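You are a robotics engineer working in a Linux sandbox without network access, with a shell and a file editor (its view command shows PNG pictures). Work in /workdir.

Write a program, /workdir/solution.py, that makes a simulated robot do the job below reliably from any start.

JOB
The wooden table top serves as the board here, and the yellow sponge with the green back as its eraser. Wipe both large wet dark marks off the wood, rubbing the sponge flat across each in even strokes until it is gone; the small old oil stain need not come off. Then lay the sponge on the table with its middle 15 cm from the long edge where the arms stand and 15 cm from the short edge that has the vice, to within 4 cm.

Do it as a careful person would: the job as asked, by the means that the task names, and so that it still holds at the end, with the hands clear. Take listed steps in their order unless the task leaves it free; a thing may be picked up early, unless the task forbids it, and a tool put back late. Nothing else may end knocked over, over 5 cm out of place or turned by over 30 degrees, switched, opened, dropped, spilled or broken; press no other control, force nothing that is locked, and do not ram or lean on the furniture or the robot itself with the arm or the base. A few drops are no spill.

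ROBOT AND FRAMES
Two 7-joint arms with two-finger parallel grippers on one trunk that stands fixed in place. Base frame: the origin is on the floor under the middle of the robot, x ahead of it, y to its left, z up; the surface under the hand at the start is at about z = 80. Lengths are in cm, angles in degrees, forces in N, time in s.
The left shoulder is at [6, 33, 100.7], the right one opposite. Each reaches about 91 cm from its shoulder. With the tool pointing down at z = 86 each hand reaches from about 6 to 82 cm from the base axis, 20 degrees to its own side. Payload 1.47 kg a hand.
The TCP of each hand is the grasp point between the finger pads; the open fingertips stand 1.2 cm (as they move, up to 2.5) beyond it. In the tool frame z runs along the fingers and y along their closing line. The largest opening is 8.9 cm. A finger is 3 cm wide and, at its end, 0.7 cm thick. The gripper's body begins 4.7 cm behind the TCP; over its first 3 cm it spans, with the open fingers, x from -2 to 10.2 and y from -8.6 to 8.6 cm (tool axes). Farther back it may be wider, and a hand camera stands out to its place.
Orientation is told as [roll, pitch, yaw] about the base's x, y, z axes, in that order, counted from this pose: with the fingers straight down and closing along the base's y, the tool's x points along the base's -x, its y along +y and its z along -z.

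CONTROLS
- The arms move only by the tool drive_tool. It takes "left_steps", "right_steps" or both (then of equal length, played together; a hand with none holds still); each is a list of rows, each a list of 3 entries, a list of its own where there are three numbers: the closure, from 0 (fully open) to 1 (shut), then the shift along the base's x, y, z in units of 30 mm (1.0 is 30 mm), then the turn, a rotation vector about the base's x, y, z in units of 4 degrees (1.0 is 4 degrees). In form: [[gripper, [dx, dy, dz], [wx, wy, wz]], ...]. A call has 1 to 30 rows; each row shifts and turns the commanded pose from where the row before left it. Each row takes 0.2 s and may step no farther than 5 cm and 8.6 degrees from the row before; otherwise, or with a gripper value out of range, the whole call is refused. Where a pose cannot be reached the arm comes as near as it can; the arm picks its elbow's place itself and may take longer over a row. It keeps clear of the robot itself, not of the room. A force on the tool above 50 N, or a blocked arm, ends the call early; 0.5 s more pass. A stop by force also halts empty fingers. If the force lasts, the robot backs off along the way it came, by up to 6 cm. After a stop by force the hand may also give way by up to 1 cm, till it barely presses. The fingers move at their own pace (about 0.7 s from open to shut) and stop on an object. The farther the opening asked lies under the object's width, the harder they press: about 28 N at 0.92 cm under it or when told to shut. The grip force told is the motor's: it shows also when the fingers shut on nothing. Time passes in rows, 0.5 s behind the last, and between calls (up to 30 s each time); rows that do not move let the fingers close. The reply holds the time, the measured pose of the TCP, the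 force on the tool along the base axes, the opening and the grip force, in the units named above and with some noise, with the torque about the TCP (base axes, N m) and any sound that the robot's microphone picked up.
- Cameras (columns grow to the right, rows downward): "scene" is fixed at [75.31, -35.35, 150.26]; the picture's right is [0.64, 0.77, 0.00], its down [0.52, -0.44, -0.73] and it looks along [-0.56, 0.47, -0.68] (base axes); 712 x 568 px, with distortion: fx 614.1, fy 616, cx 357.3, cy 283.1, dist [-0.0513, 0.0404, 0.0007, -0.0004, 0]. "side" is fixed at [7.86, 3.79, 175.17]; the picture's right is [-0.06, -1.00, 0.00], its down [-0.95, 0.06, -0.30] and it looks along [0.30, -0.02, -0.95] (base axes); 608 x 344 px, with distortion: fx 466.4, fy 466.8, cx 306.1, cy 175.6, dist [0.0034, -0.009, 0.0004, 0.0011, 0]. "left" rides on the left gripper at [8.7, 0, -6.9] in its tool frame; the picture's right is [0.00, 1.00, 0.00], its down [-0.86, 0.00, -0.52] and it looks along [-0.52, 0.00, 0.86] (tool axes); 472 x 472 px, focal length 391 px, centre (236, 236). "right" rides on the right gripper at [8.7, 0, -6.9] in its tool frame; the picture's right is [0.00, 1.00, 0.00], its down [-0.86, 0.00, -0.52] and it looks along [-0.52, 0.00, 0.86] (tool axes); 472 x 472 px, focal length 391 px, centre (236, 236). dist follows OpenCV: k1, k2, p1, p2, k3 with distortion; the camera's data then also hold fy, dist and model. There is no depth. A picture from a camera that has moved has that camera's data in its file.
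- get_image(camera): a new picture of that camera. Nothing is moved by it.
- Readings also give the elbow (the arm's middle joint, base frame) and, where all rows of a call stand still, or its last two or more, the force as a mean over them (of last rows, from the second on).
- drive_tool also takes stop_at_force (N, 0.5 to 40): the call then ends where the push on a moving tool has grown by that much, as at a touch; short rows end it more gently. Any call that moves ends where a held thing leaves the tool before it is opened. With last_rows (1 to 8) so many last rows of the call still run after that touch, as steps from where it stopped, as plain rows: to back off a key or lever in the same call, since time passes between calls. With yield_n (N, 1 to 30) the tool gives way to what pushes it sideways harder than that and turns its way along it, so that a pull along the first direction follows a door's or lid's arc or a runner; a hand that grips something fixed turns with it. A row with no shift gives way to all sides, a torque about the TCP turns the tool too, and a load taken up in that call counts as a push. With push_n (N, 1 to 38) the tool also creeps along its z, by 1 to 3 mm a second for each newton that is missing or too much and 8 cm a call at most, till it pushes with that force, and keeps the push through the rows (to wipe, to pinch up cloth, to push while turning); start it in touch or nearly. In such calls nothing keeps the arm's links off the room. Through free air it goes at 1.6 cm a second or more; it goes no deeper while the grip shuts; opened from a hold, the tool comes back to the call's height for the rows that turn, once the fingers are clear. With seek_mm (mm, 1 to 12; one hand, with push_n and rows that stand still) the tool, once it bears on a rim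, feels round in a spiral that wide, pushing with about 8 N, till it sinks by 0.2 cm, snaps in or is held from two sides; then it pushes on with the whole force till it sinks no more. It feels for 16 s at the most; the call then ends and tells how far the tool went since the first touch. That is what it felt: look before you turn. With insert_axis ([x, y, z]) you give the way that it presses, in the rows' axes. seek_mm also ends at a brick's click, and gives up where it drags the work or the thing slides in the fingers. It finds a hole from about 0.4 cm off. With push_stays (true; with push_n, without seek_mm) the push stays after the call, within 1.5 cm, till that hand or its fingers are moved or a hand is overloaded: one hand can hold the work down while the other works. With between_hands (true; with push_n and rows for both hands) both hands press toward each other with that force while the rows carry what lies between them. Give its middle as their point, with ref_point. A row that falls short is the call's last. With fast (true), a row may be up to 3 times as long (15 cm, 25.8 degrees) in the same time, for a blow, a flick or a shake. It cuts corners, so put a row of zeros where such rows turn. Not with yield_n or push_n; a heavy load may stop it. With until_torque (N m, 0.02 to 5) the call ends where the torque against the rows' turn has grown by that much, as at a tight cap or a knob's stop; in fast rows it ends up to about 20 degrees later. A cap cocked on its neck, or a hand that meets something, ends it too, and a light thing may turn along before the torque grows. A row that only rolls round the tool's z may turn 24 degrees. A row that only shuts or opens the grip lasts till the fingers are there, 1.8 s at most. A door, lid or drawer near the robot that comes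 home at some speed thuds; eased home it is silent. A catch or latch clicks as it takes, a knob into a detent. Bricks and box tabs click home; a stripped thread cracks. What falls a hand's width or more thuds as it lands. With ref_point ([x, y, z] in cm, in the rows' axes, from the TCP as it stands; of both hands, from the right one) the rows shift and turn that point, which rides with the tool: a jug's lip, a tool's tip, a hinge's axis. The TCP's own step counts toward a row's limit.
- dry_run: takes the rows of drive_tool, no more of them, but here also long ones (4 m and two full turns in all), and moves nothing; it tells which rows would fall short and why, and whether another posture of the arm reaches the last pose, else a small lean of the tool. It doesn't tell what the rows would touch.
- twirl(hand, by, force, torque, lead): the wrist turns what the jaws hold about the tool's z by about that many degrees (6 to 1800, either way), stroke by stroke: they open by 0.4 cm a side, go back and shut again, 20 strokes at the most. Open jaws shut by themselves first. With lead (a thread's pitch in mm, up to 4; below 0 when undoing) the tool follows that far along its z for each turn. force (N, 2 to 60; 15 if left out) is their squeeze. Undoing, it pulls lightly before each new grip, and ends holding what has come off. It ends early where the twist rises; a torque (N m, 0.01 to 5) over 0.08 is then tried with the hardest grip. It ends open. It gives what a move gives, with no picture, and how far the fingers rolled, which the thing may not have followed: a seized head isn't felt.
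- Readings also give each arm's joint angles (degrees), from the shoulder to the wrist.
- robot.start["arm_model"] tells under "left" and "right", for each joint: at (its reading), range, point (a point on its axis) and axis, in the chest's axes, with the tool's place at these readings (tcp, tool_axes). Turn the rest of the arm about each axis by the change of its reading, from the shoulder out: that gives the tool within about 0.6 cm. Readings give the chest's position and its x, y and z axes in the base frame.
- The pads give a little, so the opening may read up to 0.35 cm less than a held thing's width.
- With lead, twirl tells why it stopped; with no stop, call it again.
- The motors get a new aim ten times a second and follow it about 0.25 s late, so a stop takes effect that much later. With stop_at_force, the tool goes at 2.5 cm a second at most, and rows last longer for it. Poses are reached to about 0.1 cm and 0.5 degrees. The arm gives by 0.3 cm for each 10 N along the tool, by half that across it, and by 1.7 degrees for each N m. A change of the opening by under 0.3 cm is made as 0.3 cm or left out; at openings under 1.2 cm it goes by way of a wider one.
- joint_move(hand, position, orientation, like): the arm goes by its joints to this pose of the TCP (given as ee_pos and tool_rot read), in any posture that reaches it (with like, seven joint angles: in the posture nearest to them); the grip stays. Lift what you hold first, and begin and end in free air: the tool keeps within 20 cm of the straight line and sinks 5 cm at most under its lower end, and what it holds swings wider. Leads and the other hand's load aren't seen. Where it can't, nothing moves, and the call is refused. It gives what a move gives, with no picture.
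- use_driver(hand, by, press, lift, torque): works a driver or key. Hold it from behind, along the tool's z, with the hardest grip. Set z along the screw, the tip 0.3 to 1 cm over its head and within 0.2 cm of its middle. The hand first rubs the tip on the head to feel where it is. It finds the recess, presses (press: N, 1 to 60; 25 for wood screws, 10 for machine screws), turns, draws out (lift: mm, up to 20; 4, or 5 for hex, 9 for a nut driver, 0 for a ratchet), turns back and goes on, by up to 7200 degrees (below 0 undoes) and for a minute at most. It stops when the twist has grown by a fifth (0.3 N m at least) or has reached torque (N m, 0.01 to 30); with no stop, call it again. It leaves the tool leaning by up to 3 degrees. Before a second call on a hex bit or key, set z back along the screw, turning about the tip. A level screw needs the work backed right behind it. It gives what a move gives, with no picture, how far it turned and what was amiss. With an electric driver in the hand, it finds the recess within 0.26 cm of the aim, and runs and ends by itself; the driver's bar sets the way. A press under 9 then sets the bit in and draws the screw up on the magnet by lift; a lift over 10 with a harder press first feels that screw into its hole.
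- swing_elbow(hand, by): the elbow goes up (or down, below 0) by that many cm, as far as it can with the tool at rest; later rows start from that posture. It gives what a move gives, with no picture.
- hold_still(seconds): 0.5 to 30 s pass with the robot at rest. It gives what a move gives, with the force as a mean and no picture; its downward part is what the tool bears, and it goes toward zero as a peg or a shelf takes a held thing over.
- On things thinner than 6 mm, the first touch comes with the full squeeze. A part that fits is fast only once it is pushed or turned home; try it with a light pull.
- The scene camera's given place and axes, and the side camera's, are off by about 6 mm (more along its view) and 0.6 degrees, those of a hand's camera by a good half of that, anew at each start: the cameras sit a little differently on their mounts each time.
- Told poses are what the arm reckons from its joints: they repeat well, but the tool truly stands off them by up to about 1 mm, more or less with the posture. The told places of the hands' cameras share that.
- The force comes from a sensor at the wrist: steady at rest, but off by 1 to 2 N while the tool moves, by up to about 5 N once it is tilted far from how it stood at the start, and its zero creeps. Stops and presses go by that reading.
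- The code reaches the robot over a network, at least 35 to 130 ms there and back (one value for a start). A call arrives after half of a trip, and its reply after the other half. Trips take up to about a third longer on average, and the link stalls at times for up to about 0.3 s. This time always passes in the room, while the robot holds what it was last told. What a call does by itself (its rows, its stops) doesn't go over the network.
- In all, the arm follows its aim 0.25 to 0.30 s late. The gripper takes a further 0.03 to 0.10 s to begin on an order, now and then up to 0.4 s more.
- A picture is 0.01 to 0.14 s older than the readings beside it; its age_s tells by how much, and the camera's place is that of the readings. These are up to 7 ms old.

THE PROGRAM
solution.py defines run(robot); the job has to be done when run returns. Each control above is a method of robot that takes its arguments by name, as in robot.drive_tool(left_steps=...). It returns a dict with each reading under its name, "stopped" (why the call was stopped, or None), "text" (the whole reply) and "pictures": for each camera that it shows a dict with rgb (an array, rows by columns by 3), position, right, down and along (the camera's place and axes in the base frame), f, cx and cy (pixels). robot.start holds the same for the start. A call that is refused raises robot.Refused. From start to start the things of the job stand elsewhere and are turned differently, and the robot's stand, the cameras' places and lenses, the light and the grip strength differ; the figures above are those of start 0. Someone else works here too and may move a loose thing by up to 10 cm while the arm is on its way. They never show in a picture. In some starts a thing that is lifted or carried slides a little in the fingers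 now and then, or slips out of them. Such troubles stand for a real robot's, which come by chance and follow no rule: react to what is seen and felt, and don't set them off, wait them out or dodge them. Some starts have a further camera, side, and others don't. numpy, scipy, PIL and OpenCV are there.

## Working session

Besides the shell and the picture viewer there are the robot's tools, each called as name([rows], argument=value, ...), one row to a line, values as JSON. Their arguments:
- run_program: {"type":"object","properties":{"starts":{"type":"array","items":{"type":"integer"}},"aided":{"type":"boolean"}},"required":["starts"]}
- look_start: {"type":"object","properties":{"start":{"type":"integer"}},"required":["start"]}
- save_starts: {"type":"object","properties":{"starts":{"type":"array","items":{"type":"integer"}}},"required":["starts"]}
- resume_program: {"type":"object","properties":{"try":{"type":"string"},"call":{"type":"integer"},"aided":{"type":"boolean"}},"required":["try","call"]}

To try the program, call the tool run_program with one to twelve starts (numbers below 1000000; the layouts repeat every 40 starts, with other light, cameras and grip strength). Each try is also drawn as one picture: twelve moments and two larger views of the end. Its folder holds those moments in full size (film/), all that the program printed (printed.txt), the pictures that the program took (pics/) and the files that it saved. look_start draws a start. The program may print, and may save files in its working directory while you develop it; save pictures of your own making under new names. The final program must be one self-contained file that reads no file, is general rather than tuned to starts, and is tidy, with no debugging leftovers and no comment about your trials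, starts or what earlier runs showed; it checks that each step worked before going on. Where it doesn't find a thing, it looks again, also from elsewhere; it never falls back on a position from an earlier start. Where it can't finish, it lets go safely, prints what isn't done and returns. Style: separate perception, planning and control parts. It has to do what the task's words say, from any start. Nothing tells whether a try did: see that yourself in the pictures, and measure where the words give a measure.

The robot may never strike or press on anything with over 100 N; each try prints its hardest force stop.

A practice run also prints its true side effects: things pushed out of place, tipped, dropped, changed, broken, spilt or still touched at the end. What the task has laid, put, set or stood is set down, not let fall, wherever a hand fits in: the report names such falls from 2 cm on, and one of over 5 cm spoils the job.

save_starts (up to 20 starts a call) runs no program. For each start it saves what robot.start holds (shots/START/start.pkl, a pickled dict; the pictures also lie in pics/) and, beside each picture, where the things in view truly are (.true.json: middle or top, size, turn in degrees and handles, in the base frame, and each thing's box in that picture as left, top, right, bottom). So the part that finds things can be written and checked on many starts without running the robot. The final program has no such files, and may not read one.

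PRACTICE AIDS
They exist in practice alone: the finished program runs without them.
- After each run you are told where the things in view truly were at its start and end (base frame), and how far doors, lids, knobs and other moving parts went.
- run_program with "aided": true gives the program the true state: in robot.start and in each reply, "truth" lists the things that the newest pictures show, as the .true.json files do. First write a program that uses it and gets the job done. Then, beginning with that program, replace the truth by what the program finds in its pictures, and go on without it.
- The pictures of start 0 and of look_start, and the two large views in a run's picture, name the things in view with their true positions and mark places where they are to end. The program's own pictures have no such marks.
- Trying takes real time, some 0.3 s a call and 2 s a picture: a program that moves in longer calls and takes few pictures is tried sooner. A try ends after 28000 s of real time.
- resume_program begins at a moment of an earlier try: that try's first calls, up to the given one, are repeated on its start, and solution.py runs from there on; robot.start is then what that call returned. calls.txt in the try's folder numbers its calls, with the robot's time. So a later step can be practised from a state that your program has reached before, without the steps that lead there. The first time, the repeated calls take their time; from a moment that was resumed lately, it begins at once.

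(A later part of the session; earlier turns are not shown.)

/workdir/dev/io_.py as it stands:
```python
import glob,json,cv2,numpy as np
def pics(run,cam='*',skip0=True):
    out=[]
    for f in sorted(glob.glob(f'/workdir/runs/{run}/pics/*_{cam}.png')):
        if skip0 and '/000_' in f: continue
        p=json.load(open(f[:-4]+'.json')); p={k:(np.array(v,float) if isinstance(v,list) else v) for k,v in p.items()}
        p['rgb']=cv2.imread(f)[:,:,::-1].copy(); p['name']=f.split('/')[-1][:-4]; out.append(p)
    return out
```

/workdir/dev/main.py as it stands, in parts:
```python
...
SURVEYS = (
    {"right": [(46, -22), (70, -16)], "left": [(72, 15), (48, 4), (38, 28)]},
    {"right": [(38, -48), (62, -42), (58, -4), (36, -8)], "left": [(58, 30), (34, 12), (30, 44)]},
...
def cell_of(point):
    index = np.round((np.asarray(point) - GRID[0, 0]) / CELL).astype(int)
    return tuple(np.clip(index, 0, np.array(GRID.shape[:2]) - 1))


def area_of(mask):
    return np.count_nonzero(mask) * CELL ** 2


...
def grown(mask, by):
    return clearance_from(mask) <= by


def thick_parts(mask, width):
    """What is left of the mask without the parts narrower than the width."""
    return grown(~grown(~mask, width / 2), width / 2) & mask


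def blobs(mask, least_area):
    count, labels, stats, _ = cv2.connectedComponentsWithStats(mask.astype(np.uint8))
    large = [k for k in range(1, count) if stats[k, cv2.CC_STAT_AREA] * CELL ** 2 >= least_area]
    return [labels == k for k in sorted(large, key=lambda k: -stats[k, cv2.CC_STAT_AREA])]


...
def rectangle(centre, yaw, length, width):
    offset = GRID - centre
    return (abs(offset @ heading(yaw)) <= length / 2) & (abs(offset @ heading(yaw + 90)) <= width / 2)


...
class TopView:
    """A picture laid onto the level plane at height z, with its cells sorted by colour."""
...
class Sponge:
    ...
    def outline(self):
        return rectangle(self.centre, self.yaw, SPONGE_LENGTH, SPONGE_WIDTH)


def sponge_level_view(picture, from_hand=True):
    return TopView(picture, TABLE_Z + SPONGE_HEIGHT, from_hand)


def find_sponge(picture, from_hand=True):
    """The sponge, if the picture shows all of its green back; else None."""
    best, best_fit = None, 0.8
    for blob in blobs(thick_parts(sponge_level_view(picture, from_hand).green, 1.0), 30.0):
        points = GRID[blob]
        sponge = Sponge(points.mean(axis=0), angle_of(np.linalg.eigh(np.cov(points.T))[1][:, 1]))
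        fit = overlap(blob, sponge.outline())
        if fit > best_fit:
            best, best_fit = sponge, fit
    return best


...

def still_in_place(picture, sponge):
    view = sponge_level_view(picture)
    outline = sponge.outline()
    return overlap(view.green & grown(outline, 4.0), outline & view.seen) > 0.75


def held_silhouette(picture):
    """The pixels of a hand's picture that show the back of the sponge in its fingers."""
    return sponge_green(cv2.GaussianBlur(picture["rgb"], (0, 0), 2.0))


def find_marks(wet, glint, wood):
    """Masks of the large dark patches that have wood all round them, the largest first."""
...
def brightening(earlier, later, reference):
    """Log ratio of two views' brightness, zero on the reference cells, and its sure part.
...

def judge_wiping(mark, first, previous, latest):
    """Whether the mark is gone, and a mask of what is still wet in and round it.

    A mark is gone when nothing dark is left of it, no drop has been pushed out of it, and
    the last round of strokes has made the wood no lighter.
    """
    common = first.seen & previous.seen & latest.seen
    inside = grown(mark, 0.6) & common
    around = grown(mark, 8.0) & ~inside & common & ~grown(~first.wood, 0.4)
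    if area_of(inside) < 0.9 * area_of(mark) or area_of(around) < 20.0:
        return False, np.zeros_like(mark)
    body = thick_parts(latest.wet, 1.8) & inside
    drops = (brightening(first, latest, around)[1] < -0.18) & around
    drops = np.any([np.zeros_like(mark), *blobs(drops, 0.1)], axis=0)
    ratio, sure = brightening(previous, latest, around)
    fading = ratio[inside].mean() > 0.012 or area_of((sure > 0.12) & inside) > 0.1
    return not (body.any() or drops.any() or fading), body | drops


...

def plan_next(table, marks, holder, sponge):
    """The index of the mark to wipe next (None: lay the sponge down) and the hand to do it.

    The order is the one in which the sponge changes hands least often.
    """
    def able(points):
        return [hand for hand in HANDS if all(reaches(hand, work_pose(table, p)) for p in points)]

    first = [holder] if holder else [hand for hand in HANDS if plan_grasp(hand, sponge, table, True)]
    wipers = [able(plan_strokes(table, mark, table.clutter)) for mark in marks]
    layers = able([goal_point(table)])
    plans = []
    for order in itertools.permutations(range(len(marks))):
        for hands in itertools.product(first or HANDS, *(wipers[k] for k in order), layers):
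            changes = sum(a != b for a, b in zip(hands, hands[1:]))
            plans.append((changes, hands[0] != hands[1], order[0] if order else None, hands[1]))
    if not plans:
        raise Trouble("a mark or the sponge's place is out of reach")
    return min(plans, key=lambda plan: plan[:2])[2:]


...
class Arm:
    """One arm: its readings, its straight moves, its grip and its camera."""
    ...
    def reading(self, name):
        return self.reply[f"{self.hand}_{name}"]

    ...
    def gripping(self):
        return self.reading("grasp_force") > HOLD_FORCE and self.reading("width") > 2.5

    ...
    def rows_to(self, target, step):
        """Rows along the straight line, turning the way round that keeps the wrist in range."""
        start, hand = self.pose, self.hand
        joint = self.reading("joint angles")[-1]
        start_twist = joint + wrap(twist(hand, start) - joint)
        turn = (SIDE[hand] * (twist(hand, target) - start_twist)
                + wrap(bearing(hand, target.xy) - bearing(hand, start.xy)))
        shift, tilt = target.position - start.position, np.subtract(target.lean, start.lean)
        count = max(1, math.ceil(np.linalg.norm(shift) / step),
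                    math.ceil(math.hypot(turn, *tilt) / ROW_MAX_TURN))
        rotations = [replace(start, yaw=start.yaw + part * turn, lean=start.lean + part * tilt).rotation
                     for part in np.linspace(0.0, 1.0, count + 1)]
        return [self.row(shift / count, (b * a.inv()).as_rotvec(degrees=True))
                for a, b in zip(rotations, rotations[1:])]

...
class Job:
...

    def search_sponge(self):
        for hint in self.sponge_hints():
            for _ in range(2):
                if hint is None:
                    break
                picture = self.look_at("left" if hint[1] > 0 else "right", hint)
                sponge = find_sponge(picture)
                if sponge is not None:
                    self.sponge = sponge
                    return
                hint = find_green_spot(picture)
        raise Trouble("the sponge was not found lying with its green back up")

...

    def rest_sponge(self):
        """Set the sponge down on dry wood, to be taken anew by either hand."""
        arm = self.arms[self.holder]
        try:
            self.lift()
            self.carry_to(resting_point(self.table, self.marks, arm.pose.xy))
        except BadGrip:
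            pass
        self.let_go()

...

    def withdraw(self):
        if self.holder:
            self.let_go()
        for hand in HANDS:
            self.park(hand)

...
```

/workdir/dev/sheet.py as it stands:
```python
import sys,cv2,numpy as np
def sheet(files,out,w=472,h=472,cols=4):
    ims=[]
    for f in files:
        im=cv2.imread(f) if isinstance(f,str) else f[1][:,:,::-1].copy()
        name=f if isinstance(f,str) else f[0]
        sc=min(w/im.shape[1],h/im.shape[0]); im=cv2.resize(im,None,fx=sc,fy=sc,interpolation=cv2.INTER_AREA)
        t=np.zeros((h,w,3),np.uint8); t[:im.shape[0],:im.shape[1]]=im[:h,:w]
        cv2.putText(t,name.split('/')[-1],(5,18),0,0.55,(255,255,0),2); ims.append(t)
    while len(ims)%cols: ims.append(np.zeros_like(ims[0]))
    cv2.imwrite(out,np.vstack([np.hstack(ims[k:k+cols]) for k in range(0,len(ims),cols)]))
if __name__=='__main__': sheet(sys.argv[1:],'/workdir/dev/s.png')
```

View /workdir/dev/s.png

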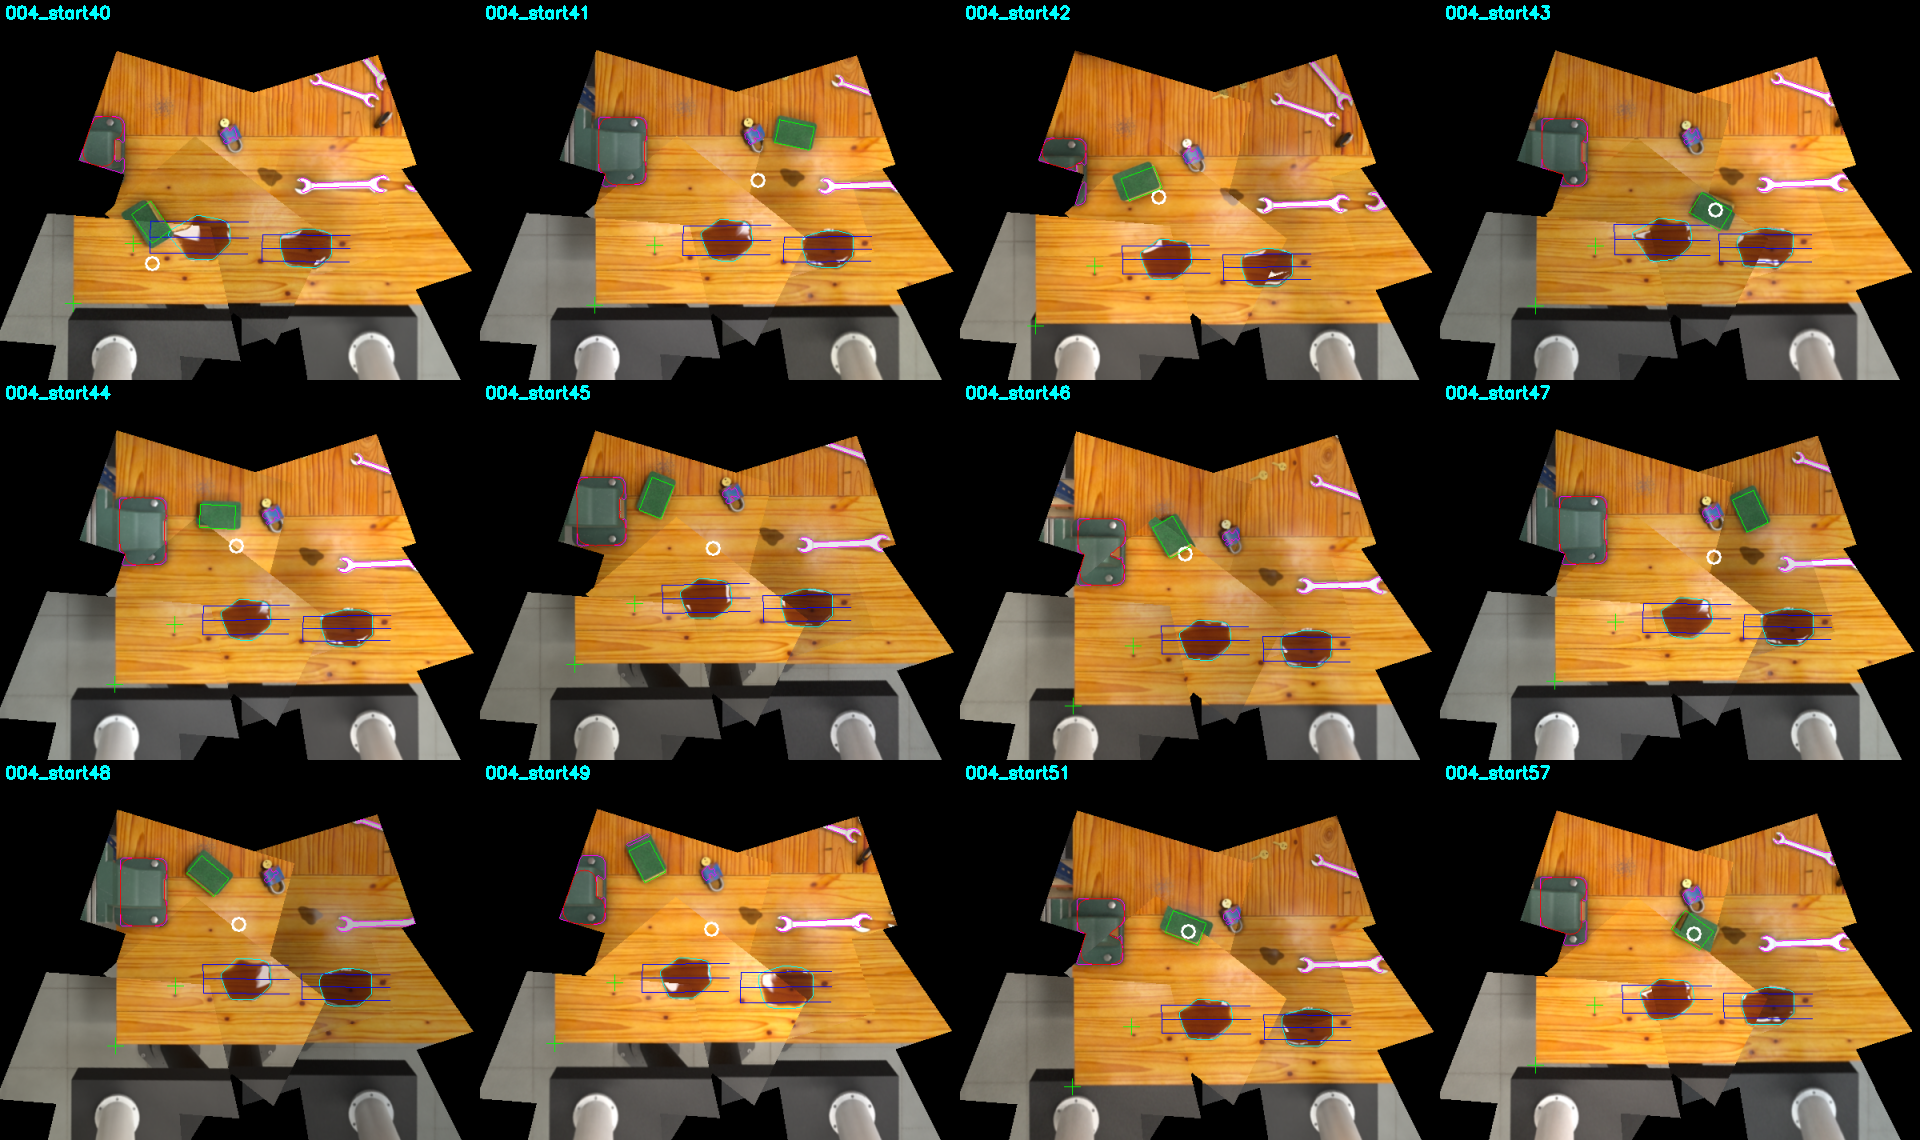

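```bash
cd /workdir; python3 - <<'E'
p='dev/main.py';s=open(p).read()
s=s.replace('''    {"right": [(46, -22), (70, -16)], "left": [(72, 15), (48, 4), (38, 28)]},''','''    {"right": [(46, -22), (70, -12)], "left": [(70, 22), (48, 4), (40, 28)]},''')
s=s.replace('''    best, best_fit = None, 0.8
    for blob in blobs(thick_parts(sponge_level_view(picture, from_hand).green, 1.0), 30.0):
''','''    view = sponge_level_view(picture, from_hand)
    best, best_fit = None, 0.78
    for blob in blobs(thick_parts(view.green, 1.0), 30.0):
''')
s=s.replace('''        if fit > best_fit:
''','''        if fit > best_fit and view.seen[grown(blob, 0.3)].all():
''')
open(p,'w').write(s)
E
cat > dev/wrap.py <<'E'

# ---- development wrapper
_LOG=open('log.txt','w'); _T=[0]
def _log(*a): print('%6.1f'%_T[0],*a,file=_LOG,flush=True)
def _fmt(v):
    if isinstance(v,Pose): return 'P(%.1f,%.1f,%.1f y%.0f l%.0f)'%(*v.xy,v.z,v.yaw,math.hypot(*v.lean))
    if isinstance(v,Sponge): return 'S(%.1f,%.1f y%.0f)'%(*v.centre,v.yaw)
    if isinstance(v,np.ndarray): return 'mask%.1f'%area_of(v) if v.dtype==bool and v.size>100 else str(np.round(v,1))
    if isinstance(v,(tuple,list)): return '('+' '.join(map(_fmt,v[:3]))+')'
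    if isinstance(v,float): return '%.2f'%v
    return str(v) if isinstance(v,(str,int,bool,np.bool_,type(None))) else '.'
def _trace(owner,name,before=False):
    f=owner[name] if isinstance(owner,dict) else getattr(owner,name)
    def g(*a,**k):
        if before: _log('>',name,*[x for x in map(_fmt,a) if x!='.'])
        try: r=f(*a,**k)
        except Exception as e:
            _log('!',name,repr(e)); raise
        if not before: _log('=',name,_fmt(r))
        return r
    owner.__setitem__(name,g) if isinstance(owner,dict) else setattr(owner,name,g)
for _n in ('find_sponge','still_in_place','judge_wiping','plan_next'): _trace(globals(),_n)
for _n in ('survey','search_sponge','pick_up','let_go','rest_sponge','inspect','rub','wipe','lay','withdraw'): _trace(Job,_n,True)
_drive=Arm.drive
def _d(self,rows,**o):
    r=_drive(self,rows,**o);_T[0]=self.reply['t']
    _log('   ',self.hand[0],len(rows),''.join(k[0] for k in o),_fmt(self.pose),'F',self.reading('force'),'w',self.reading('width'),self.reading('grasp_force'),'j7',self.reading('joint angles')[6],(self.reply['stopped'] or '')[:150],*[l for l in self.reply['text'].split('\n') if 'sound' in l or 'short' in l or 'heard' in l]);return r
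Arm.drive=_d
_ov=overlap
def overlap(a,b):
    r=_ov(a,b)
    if a.shape==(472,472): _log('silhouette %.2f'%r)
    return r
_run=run
def run(robot):
    _run(robot)
    robot.get_image(camera='scene')
E
cat dev/main.py dev/wrap.py > solution.py
```

```text
(no output)
```

run_program(starts=[0,1,8])

```text
start 0: the program ran to its end; ended at 270 s after 115 calls; force stops 0; side effects: none; picture: runs/005_start0/film.png
truly, at the start (base frame, cm): sponge middle [43.9, 23.8, 81.6]; vice jaw middle [62.0, 42.0, 87.0], slid to -0.0 (shut 0.0, open 8.0); vice screw bar middle [62.0, 49.5, 84.6], turned to -0.0 degrees (shut 0.0, open 200.0); blue padlock shackle middle [63.2, 2.9, 80.9], slid to 0.01 (shut 0.0, open 0.9); twenty-two millimetre spanner middle [53.8, -23.9, 80.4], turned -88.0 degrees; blue padlock middle [66.2, 4.2, 80.9], turned -65.0 degrees; blue padlock key middle [68.1, 5.0, 80.9], turned -65.0 degrees
truly, at the end (base frame, cm): sponge middle [38.3, 28.1, 81.6]; twenty-four millimetre spanner middle [54.6, -51.5, 80.5], turned 91.0 degrees; vice screw bar middle [62.0, 49.5, 84.6], turned to -0.0 degrees (shut 0.0, open 200.0); vice jaw middle [62.0, 42.0, 87.0], slid to -0.0 (shut 0.0, open 8.0)
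truly, parts that move: vice jaw slides from 0 (shut) to 80 (open) mm: -0 at the start, -0 to -0 on the way, -0 at the end; vice screw bar turns from 0 (shut) to 200 (open) degrees: -0 at the start, -0 to -0 on the way, -0 at the end; blue padlock shackle slides from 0 (shut) to 9 (open) mm: 0.1 at the start, 0.1 to 0.1 on the way, 0.1 at the end; small padlock shackle slides from 0 (shut) to 8 (open) mm: 0.1 at the start, 0.1 to 0.1 on the way, 0.1 at the end; big padlock shackle slides from 0 (shut) to 11 (open) mm: 0.1 at the start, 0.1 to 0.1 on the way, 0.1 at the end
Done: both marks are wiped off and the sponge lies on its place.

start 1: the program ran to its end; ended at 313 s after 117 calls; force stops 0; side effects: none; picture: runs/005_start1/film.png
truly, at the start (base frame, cm): sponge middle [66.6, -16.7, 81.6]; wooden table top top [67.5, -45.0, 80.0], turned -90.0 degrees; vice jaw middle [62.0, 32.0, 87.0], slid to -0.0 (shut 0.0, open 8.0); twenty-two millimetre spanner middle [53.8, -33.9, 80.4], turned -88.0 degrees; vice screw bar middle [62.0, 39.5, 84.6], turned to -0.0 degrees (shut 0.0, open 200.0); blue padlock shackle middle [63.2, -7.1, 80.9], slid to 0.01 (shut 0.0, open 0.9); blue padlock middle [66.2, -5.8, 80.9], turned -65.0 degrees; blue padlock key middle [68.1, -5.0, 80.9], turned -65.0 degrees; small padlock shackle middle [69.6, -43.2, 84.4], slid to 0.01 (shut 0.0, open 0.8); small padlock middle [69.6, -43.2, 81.6], turned 145.0 degrees
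truly, at the end (base frame, cm): sponge middle [38.2, 18.0, 81.6]; wooden table top top [67.5, -45.0, 80.0], turned -90.0 degrees; twenty-four millimetre spanner middle [54.6, -61.5, 80.5], turned 91.0 degrees
truly, parts that move: vice jaw slides from 0 (shut) to 80 (open) mm: -0 at the start, -0 to -0 on the way, -0 at the end; vice screw bar turns from 0 (shut) to 200 (open) degrees: -0 at the start, -0 to -0 on the way, -0 at the end; blue padlock shackle slides from 0 (shut) to 9 (open) mm: 0.1 at the start, 0.1 to 0.1 on the way, 0.1 at the end; small padlock shackle slides from 0 (shut) to 8 (open) mm: 0.1 at the start, 0.1 to 0.1 on the way, 0.1 at the end; hasp turns from 0 (shut) to 175 (open) degrees: 0 at the start, 0 to 0 on the way, 0 at the end; green padlock shackle slides from 0 (shut) to 8 (open) mm: 0.1 at the start, 0.1 to 0.1 on the way, 0.1 at the end; wooden box lid turns from 0 (shut) to 105 (open) degrees: -0 at the start, -0 to -0 on the way, -0 at the end
Done: both marks are wiped off and the sponge lies on its place.

start 8: the program ran to its end; ended at 331 s after 134 calls; force stops 0; side effects: none; picture: runs/005_start8/film.png
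truly, at the start (base frame, cm): sponge middle [71.4, 9.9, 81.6]; wooden table top top [72.5, -45.0, 80.0], turned -90.0 degrees; vice jaw middle [67.0, 32.0, 87.0], slid to -0.0 (shut 0.0, open 8.0); vice screw bar middle [67.0, 39.5, 84.6], turned to -0.0 degrees (shut 0.0, open 200.0); twenty-two millimetre spanner middle [58.8, -33.9, 80.4], turned -88.0 degrees
truly, at the end (base frame, cm): sponge middle [44.2, 18.1, 81.6]; wooden table top top [72.5, -45.0, 80.0], turned -90.0 degrees; twenty-four millimetre spanner middle [59.6, -61.5, 80.5], turned 91.0 degrees
truly, parts that move: vice jaw slides from 0 (shut) to 80 (open) mm: -0 at the start, -0 to -0 on the way, -0 at the end; vice screw bar turns from 0 (shut) to 200 (open) degrees: -0 at the start, -0 to -0 on the way, -0 at the end; blue padlock shackle slides from 0 (shut) to 9 (open) mm: 0.1 at the start, 0.1 to 0.1 on the way, 0.1 at the end; small padlock shackle slides from 0 (shut) to 8 (open) mm: 0.1 at the start, 0.1 to 0.1 on the way, 0.1 at the end; wooden box lid turns from 0 (shut) to 105 (open) degrees: -0 at the start, -0 to -0 on the way, -0 at the end; big padlock shackle slides from 0 (shut) to 11 (open) mm: 0.1 at the start, 0.1 to 0.1 on the way, 0.1 at the end
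Done: both marks are wiped off and the sponge lies on its place.
```

```bash
cd /workdir; cut -c1-170 runs/005_start8/log.txt | awk 'NR<=75'; echo ...; for n in 0 1 8; do grep -v '^ *[0-9.]*     [lr] ' runs/005_start$n/log.txt | grep 'judge\|silh\|!' | awk '{$1=""; printf "%s;",$0}'; echo; done
```

```text
   0.0 > survey
   6.6     l 29  P(25.9,58.1,107.9 y-128 l0) F [0.1, 0.1, -0.3] w 8.88 0.0 j7 7.0 
  11.5     r 21  P(47.6,-21.6,112.2 y-165 l6) F [0.1, 0.3, -0.1] w 8.88 0.0 j7 2.8 
  11.5 = find_sponge None
  13.2     r 4  P(58.1,-15.8,109.5 y-162 l32) F [0.3, 0.3, 0.1] w 8.88 0.1 j7 2.4 
  13.2 = find_sponge None
  17.0     r 14  P(25.9,-58.0,108.0 y129 l0) F [0.4, 0.4, 0.2] w 8.88 0.1 j7 21.9 
  20.9     l 12  P(59.0,23.9,109.7 y170 l30) F [0.2, -0.4, 0.0] w 8.88 0.0 j7 -2.4 
  20.9 = find_sponge S(71.7,10.0 y51)
  23.8     l 6  P(45.0,6.0,110.9 y145 l16) F [0.6, 0.3, -0.1] w 8.88 0.1 j7 -5.8 
  23.8 = find_sponge None
  25.9     l 6  P(45.8,27.2,113.1 y171 l0) F [0.4, 0.1, -0.6] w 8.88 0.0 j7 -2.7 
  25.9 = find_sponge None
  25.9 = plan_next (1 left)
  25.9 > pick_up left
  29.2     l 9  P(70.7,10.6,98.6 y-131 l0) F [0.7, 0.1, 0.4] w 8.0 0.1 j7 69.6  left hand out of reach, approached as far as the arm can: row 9 (row 9: the arm is stretch
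  30.8     l 1  P(70.7,10.6,98.3 y-131 l0) F [0.0, 0.3, 0.2] w 8.0 0.1 j7 70.3  left hand out of reach, approached as far as the arm can: row 1 (row 1: the arm is stretch
  31.6     l 1  P(70.7,10.5,98.3 y-131 l0) F [0.0, 0.0, 0.1] w 8.0 0.0 j7 70.3  left hand out of reach, approached as far as the arm can: row 1 (row 1: the arm is stretch
  31.6 = find_sponge S(71.7,10.1 y50)
  32.8     l 1  P(71.7,10.1,95.0 y-130 l0) F [-0.3, -0.4, -1.1] w 8.0 0.1 j7 71.2 
  33.9     l 2  P(71.7,10.1,91.0 y-130 l0) F [0.6, 0.4, 0.4] w 8.0 0.1 j7 72.1 
  33.9 = still_in_place True
  37.9     l 16 s P(71.7,10.1,83.3 y-130 l0) F [0.4, 0.0, 0.2] w 8.0 0.1 j7 72.3 
  37.9 = still_in_place True
  39.3     l 1  P(71.7,10.1,83.7 y-130 l0) F [-0.4, 0.2, 3.7] w 4.08 8.7 j7 72.2 
  40.5     l 2  P(71.7,10.1,86.6 y-130 l0) F [0.1, -0.1, 0.3] w 4.12 6.9 j7 72.1 
  40.5 = plan_next (1 left)
  40.5 > wipe 1
  40.5 > inspect mask102.8
  41.6     l 2  P(72.6,7.0,87.0 y-130 l0) F [0.2, -0.2, -0.5] w 4.12 7.3 j7 73.2 
  45.9     l 18  P(41.1,22.2,87.0 y179 l0) F [0.1, -0.6, -0.3] w 4.12 6.9 j7 13.4 
  50.4     r 15  P(42.3,-2.4,111.0 y-140 l16) F [0.2, 0.0, -0.2] w 8.88 0.1 j7 -0.8 
  55.1     r 15  P(26.0,-57.9,108.0 y129 l0) F [0.2, 0.0, 0.1] w 8.88 0.1 j7 21.7 
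  55.1 > rub ([41.4 11.6] [ 41.2 -10.5] [41.4 11.6])
  57.0     l 6  P(41.4,11.4,87.0 y179 l0) F [0.2, 0.2, -0.1] w 4.12 6.6 j7 29.5 
  57.0 silhouette 0.86
  59.2     l 7 s P(41.4,11.4,84.0 y179 l0) F [0.0, -0.1, 2.5] w 4.16 8.3 j7 31.2 
  61.4     l 8 p P(41.4,11.4,83.5 y179 l0) F [-0.4, -0.1, 7.3] w 4.16 9.8 j7 32.1 
  65.9     l 19 p P(41.4,-10.3,83.2 y180 l1) F [0.4, 5.1, 7.6] w 4.16 9.7 j7 60.5 
  70.3     l 19 p P(41.6,11.1,83.2 y179 l0) F [0.0, -5.5, 8.0] w 4.16 10.0 j7 32.0 
  71.8     l 4 p P(45.0,11.3,83.1 y179 l0) F [-5.5, -0.5, 9.2] w 4.16 9.5 j7 31.7 
  76.3     l 19 p P(45.2,-10.3,83.2 y180 l1) F [0.2, 5.1, 7.6] w 4.16 9.8 j7 56.7 
  80.8     l 19 p P(45.3,11.0,83.1 y179 l0) F [0.0, -5.4, 7.9] w 4.16 9.9 j7 31.5 
  82.2     l 4 p P(48.8,11.2,83.1 y179 l0) F [-4.6, -0.7, 8.3] w 4.16 9.4 j7 30.7 
  86.7     l 19 p P(49.0,-10.4,83.2 y180 l1) F [0.3, 4.7, 8.1] w 4.16 9.0 j7 53.0 
  91.1     l 19 p P(49.1,10.9,83.2 y179 l0) F [0.0, -5.3, 7.9] w 4.16 9.8 j7 30.3 
  91.1 silhouette 0.83
  92.3     l 2  P(49.0,11.4,86.5 y180 l0) F [0.4, 0.3, -0.5] w 4.08 7.1 j7 29.1 
  93.1     l 1  P(49.1,10.9,87.0 y179 l1) F [0.5, -0.5, -0.4] w 4.04 7.3 j7 28.7 
  93.1 > inspect mask107.8
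  95.2     l 7  P(41.1,22.2,87.0 y179 l0) F [0.8, -0.2, -0.1] w 4.04 7.5 j7 14.2 
  99.8     r 15  P(42.0,-2.2,111.0 y-139 l17) F [0.3, 0.3, 0.1] w 8.88 0.0 j7 -0.9 
 104.5     r 15  P(26.0,-57.9,108.0 y129 l0) F [0.1, 0.1, 0.1] w 8.88 0.1 j7 21.1 
 104.5 = judge_wiping (False mask0.0)
 104.5 > rub ([41.4 11.6] [ 41.2 -10.5] [41.4 11.6])
 106.4     l 6  P(41.5,11.5,87.0 y179 l0) F [0.2, 0.0, -0.2] w 4.04 7.8 j7 29.7 
 106.4 silhouette 0.81
 108.6     l 7 s P(41.5,11.5,83.9 y179 l0) F [-0.6, 0.5, 3.0] w 4.08 8.2 j7 31.1 
 110.9     l 8 p P(41.5,11.5,83.4 y179 l0) F [0.0, 0.4, 6.2] w 4.16 9.4 j7 31.4 
 115.3     l 19 p P(41.5,-10.3,83.2 y180 l0) F [-0.6, 4.9, 7.3] w 4.16 9.6 j7 59.4 
 119.7     l 19 p P(41.7,11.2,83.1 y179 l1) F [0.0, -5.5, 8.1] w 4.16 10.2 j7 31.3 
 121.2     l 4 p P(45.1,11.4,83.1 y179 l0) F [-5.0, -0.4, 8.3] w 4.16 10.1 j7 30.7 
 125.7     l 19 p P(45.3,-10.3,83.1 y179 l1) F [0.0, 4.7, 8.0] w 4.16 9.6 j7 55.8 
 130.2     l 19 p P(45.5,11.1,83.1 y179 l1) F [0.2, -5.4, 8.1] w 4.16 9.9 j7 30.4 
 131.6     l 4 p P(49.0,11.3,83.1 y179 l0) F [-5.0, -0.8, 7.8] w 4.16 9.4 j7 29.6 
 136.1     l 19 p P(49.2,-10.3,83.1 y179 l1) F [-0.1, 4.7, 7.5] w 4.16 10.1 j7 52.1 
 140.5     l 19 p P(49.2,11.0,83.1 y179 l1) F [-0.1, -4.9, 7.5] w 4.16 10.0 j7 29.3 
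 140.5 silhouette 0.82
 141.7     l 2  P(49.0,11.4,86.4 y179 l0) F [0.7, -0.3, -0.2] w 4.08 7.5 j7 28.4 
 142.5     l 1  P(49.2,11.0,87.0 y179 l1) F [0.2, 0.1, -0.2] w 4.08 7.7 j7 27.8 
 142.5 > inspect mask107.8
 144.6     l 7  P(41.2,22.2,87.1 y180 l0) F [0.0, -0.1, -0.1] w 4.08 7.1 j7 14.6 
 149.0     r 15  P(42.1,-2.1,111.0 y-140 l16) F [0.0, -0.1, 0.0] w 8.88 0.0 j7 -1.0 
 152.8     r 15  P(25.9,-58.0,107.9 y129 l0) F [0.0, 0.3, 0.1] w 8.88 0.1 j7 21.1 
 152.8 = judge_wiping (True mask0.0)
...
 silhouette 0.84; silhouette 0.84; = judge_wiping (False mask0.0); silhouette 0.83; silhouette 0.87; = judge_wiping (True mask0.0); silhouette 0.84; silhouette 0.81; = judge_wiping (False mask0.0); silhouette 0.83; silhouette 0.80; = judge_wiping (True mask0.0); silhouette 0.84;
 silhouette 0.86; silhouette 0.82; = judge_wiping (False mask0.0); silhouette 0.84; silhouette 0.82; = judge_wiping (True mask0.0); silhouette 0.84; silhouette 0.80; = judge_wiping (False mask0.0); silhouette 0.81; silhouette 0.81; = judge_wiping (True mask0.0); silhouette 0.82;
 silhouette 0.86; silhouette 0.83; = judge_wiping (False mask0.0); silhouette 0.81; silhouette 0.82; = judge_wiping (True mask0.0); silhouette 0.85; silhouette 0.79; = judge_wiping (False mask0.0); silhouette 0.77; silhouette 0.80; = judge_wiping (True mask0.0); silhouette 0.78;
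```

View /workdir/runs/005_start8/film.png

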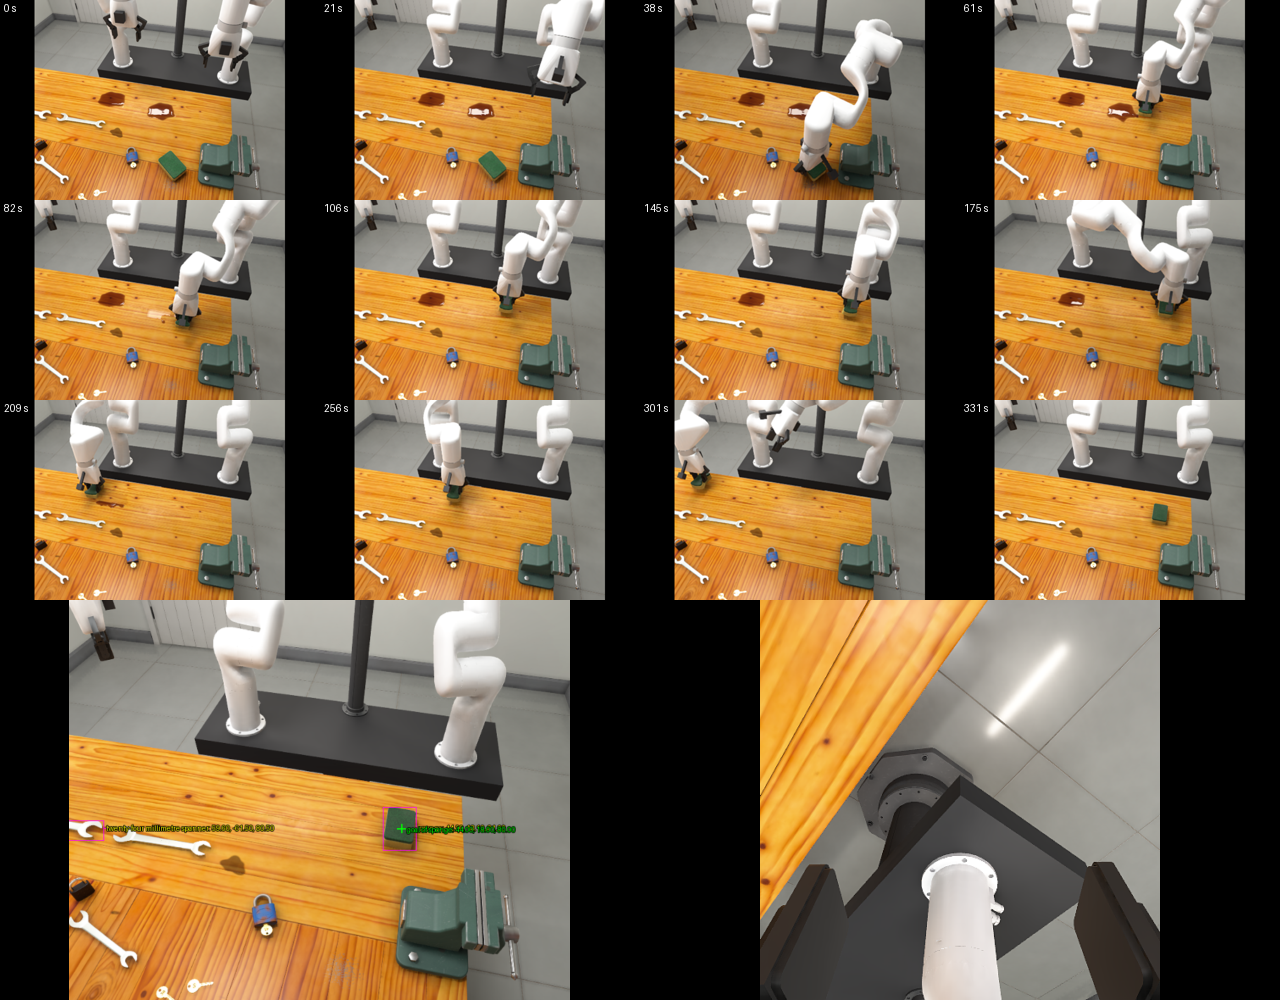

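```bash
cd /workdir/dev; cat > held.py <<'E'
import sys,cv2,numpy as np,main as M
from io_ import pics
from sheet import sheet
out=[]
for run in sys.argv[1:]:
  for p in pics(run):
    if 'dist' in p or p['position'][2]>96: continue
    m=M.held_silhouette(p);im=p['rgb'].copy()
    cv2.drawContours(im,cv2.findContours(m.astype('u1'),cv2.RETR_LIST,cv2.CHAIN_APPROX_NONE)[0],-1,(255,0,255),2)
    out.append((p['name']+' z%.1f'%p['position'][2],im))
sheet(out,'s.png',w=260,h=260,cols=7)
E
python3 held.py 005_start8
```

```text
(no output)
```

View /workdir/dev/s.png

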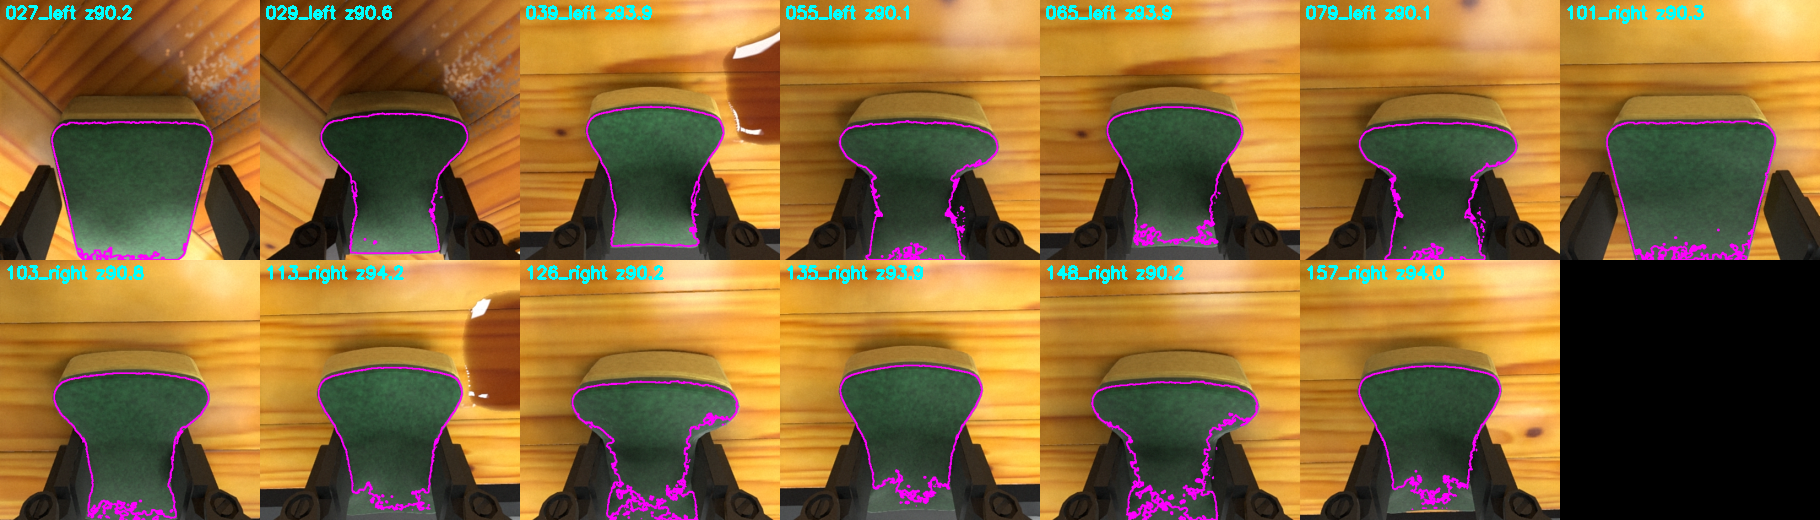

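```bash
cd /workdir/dev; ls -l --time-style=full-iso ../runs/005_start*/log.txt ../runs/005_start*/pics/000_scene.png | awk '{print $7,$9}'; python3 - <<'E'
import cv2,numpy as np,main as M
from io_ import pics
from sheet import sheet
out=[]
for run in ('005_start0','005_start1','005_start8'):
  P=pics(run)
  for p in P:
    if p['position'][2]<96: continue
    s=M.find_sponge(p,'dist' not in p)
    if s is None: continue
    v=M.sponge_level_view(p,'dist' not in p);c=v.rgb[M.rectangle(s.centre,s.yaw,8,5)]
    print(run,p['name'],'z%.0f'%p['position'][2],'G',np.percentile(c[:,1],[5,95]).round(),'R/G',np.percentile(c[:,0]/c[:,1],[50,98]).round(2),'B/G',np.percentile(c[:,2]/c[:,1],[50,98]).round(2),'fit %.2f'%M.overlap(v.green&M.grown(s.outline(),2),s.outline()))
  L=[p for p in P[5:] if 'dist' not in p and p['position'][2]>115][:-1]
  for k in (0,3):
    V=[M.TopView(p) for p in L[k:k+3]]
    ms=M.find_marks(V[0].wet,V[0].glint,V[0].wood); c=L[k]
    m=min(ms,key=lambda m:-M.area_of(m)); i,j=M.cell_of(M.GRID[m].mean(0))
    ar=M.grown(m,11)&~M.grown(m,.6)&V[0].seen&V[1].seen&V[2].seen&~M.grown(~V[0].wood,.4)
    r,s=M.brightening(V[1],V[2],ar);r0,s0=M.brightening(V[0],V[2],ar)
    print('   fade %.4f'%r[M.grown(m,.6)].mean(),'max sure %.3f'%s[m].max(),'min around %.3f'%s0[ar].min())
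    cr=lambda a:cv2.resize(np.clip(a,0,255).astype('u1')[i-70:i+70,j-90:j+90],None,fx=1.5,fy=1.5)
    out+=[(run[4:],cr(V[0].rgb)),('round 1',cr(V[1].rgb)),('round 2',cr(V[2].rgb)),('2 vs 1 x8',cr(np.dstack([128+1000*r*V[2].seen]*3))),('2 vs 0 sure',cr(np.dstack([128+1000*s0*ar]*3)))]
sheet(out,'s.png',w=270,h=210,cols=5)
E
```

```text
03:29:32.512348161 ../runs/005_start0/log.txt
00:00:00.000000000 ../runs/005_start0/pics/000_scene.png
03:32:12.869115027 ../runs/005_start1/log.txt
00:00:00.000000000 ../runs/005_start1/pics/000_scene.png
03:32:37.612339848 ../runs/005_start8/log.txt
00:00:00.000000000 ../runs/005_start8/pics/000_scene.png
005_start0 015_left z120 G [ 97. 110.] R/G [0.58 0.65] B/G [0.63 0.67] fit 0.93
005_start0 018_left z105 G [ 86. 123.] R/G [0.59 0.66] B/G [0.64 0.68] fit 0.91
005_start0 021_left z98 G [ 69. 119.] R/G [0.61 0.68] B/G [0.64 0.69] fit 0.90
005_start0 142_left z120 G [76. 85.] R/G [0.63 0.69] B/G [0.64 0.67] fit 0.94
005_start0 144_scene z150 G [91. 97.] R/G [0.82 0.86] B/G [0.71 0.73] fit 0.89
   fade 0.0045 max sure 0.027 min around -0.075
   fade 0.0084 max sure 0.045 min around -0.075
005_start1 007_right z120 G [103. 119.] R/G [0.57 0.64] B/G [0.65 0.69] fit 0.93
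005_start1 020_right z105 G [ 71. 106.] R/G [0.58 0.64] B/G [0.64 0.69] fit 0.92
005_start1 023_right z98 G [ 63. 104.] R/G [0.59 0.67] B/G [0.65 0.71] fit 0.92
005_start1 146_left z120 G [81. 91.] R/G [0.61 0.68] B/G [0.66 0.7 ] fit 0.97
005_start1 148_scene z151 G [89. 95.] R/G [0.72 0.76] B/G [0.73 0.75] fit 0.97
   fade 0.0025 max sure 0.020 min around -0.079Traceback (most recent call last):
  File "<stdin>", line 17, in <module>
ValueError: min() iterable argument is empty
```

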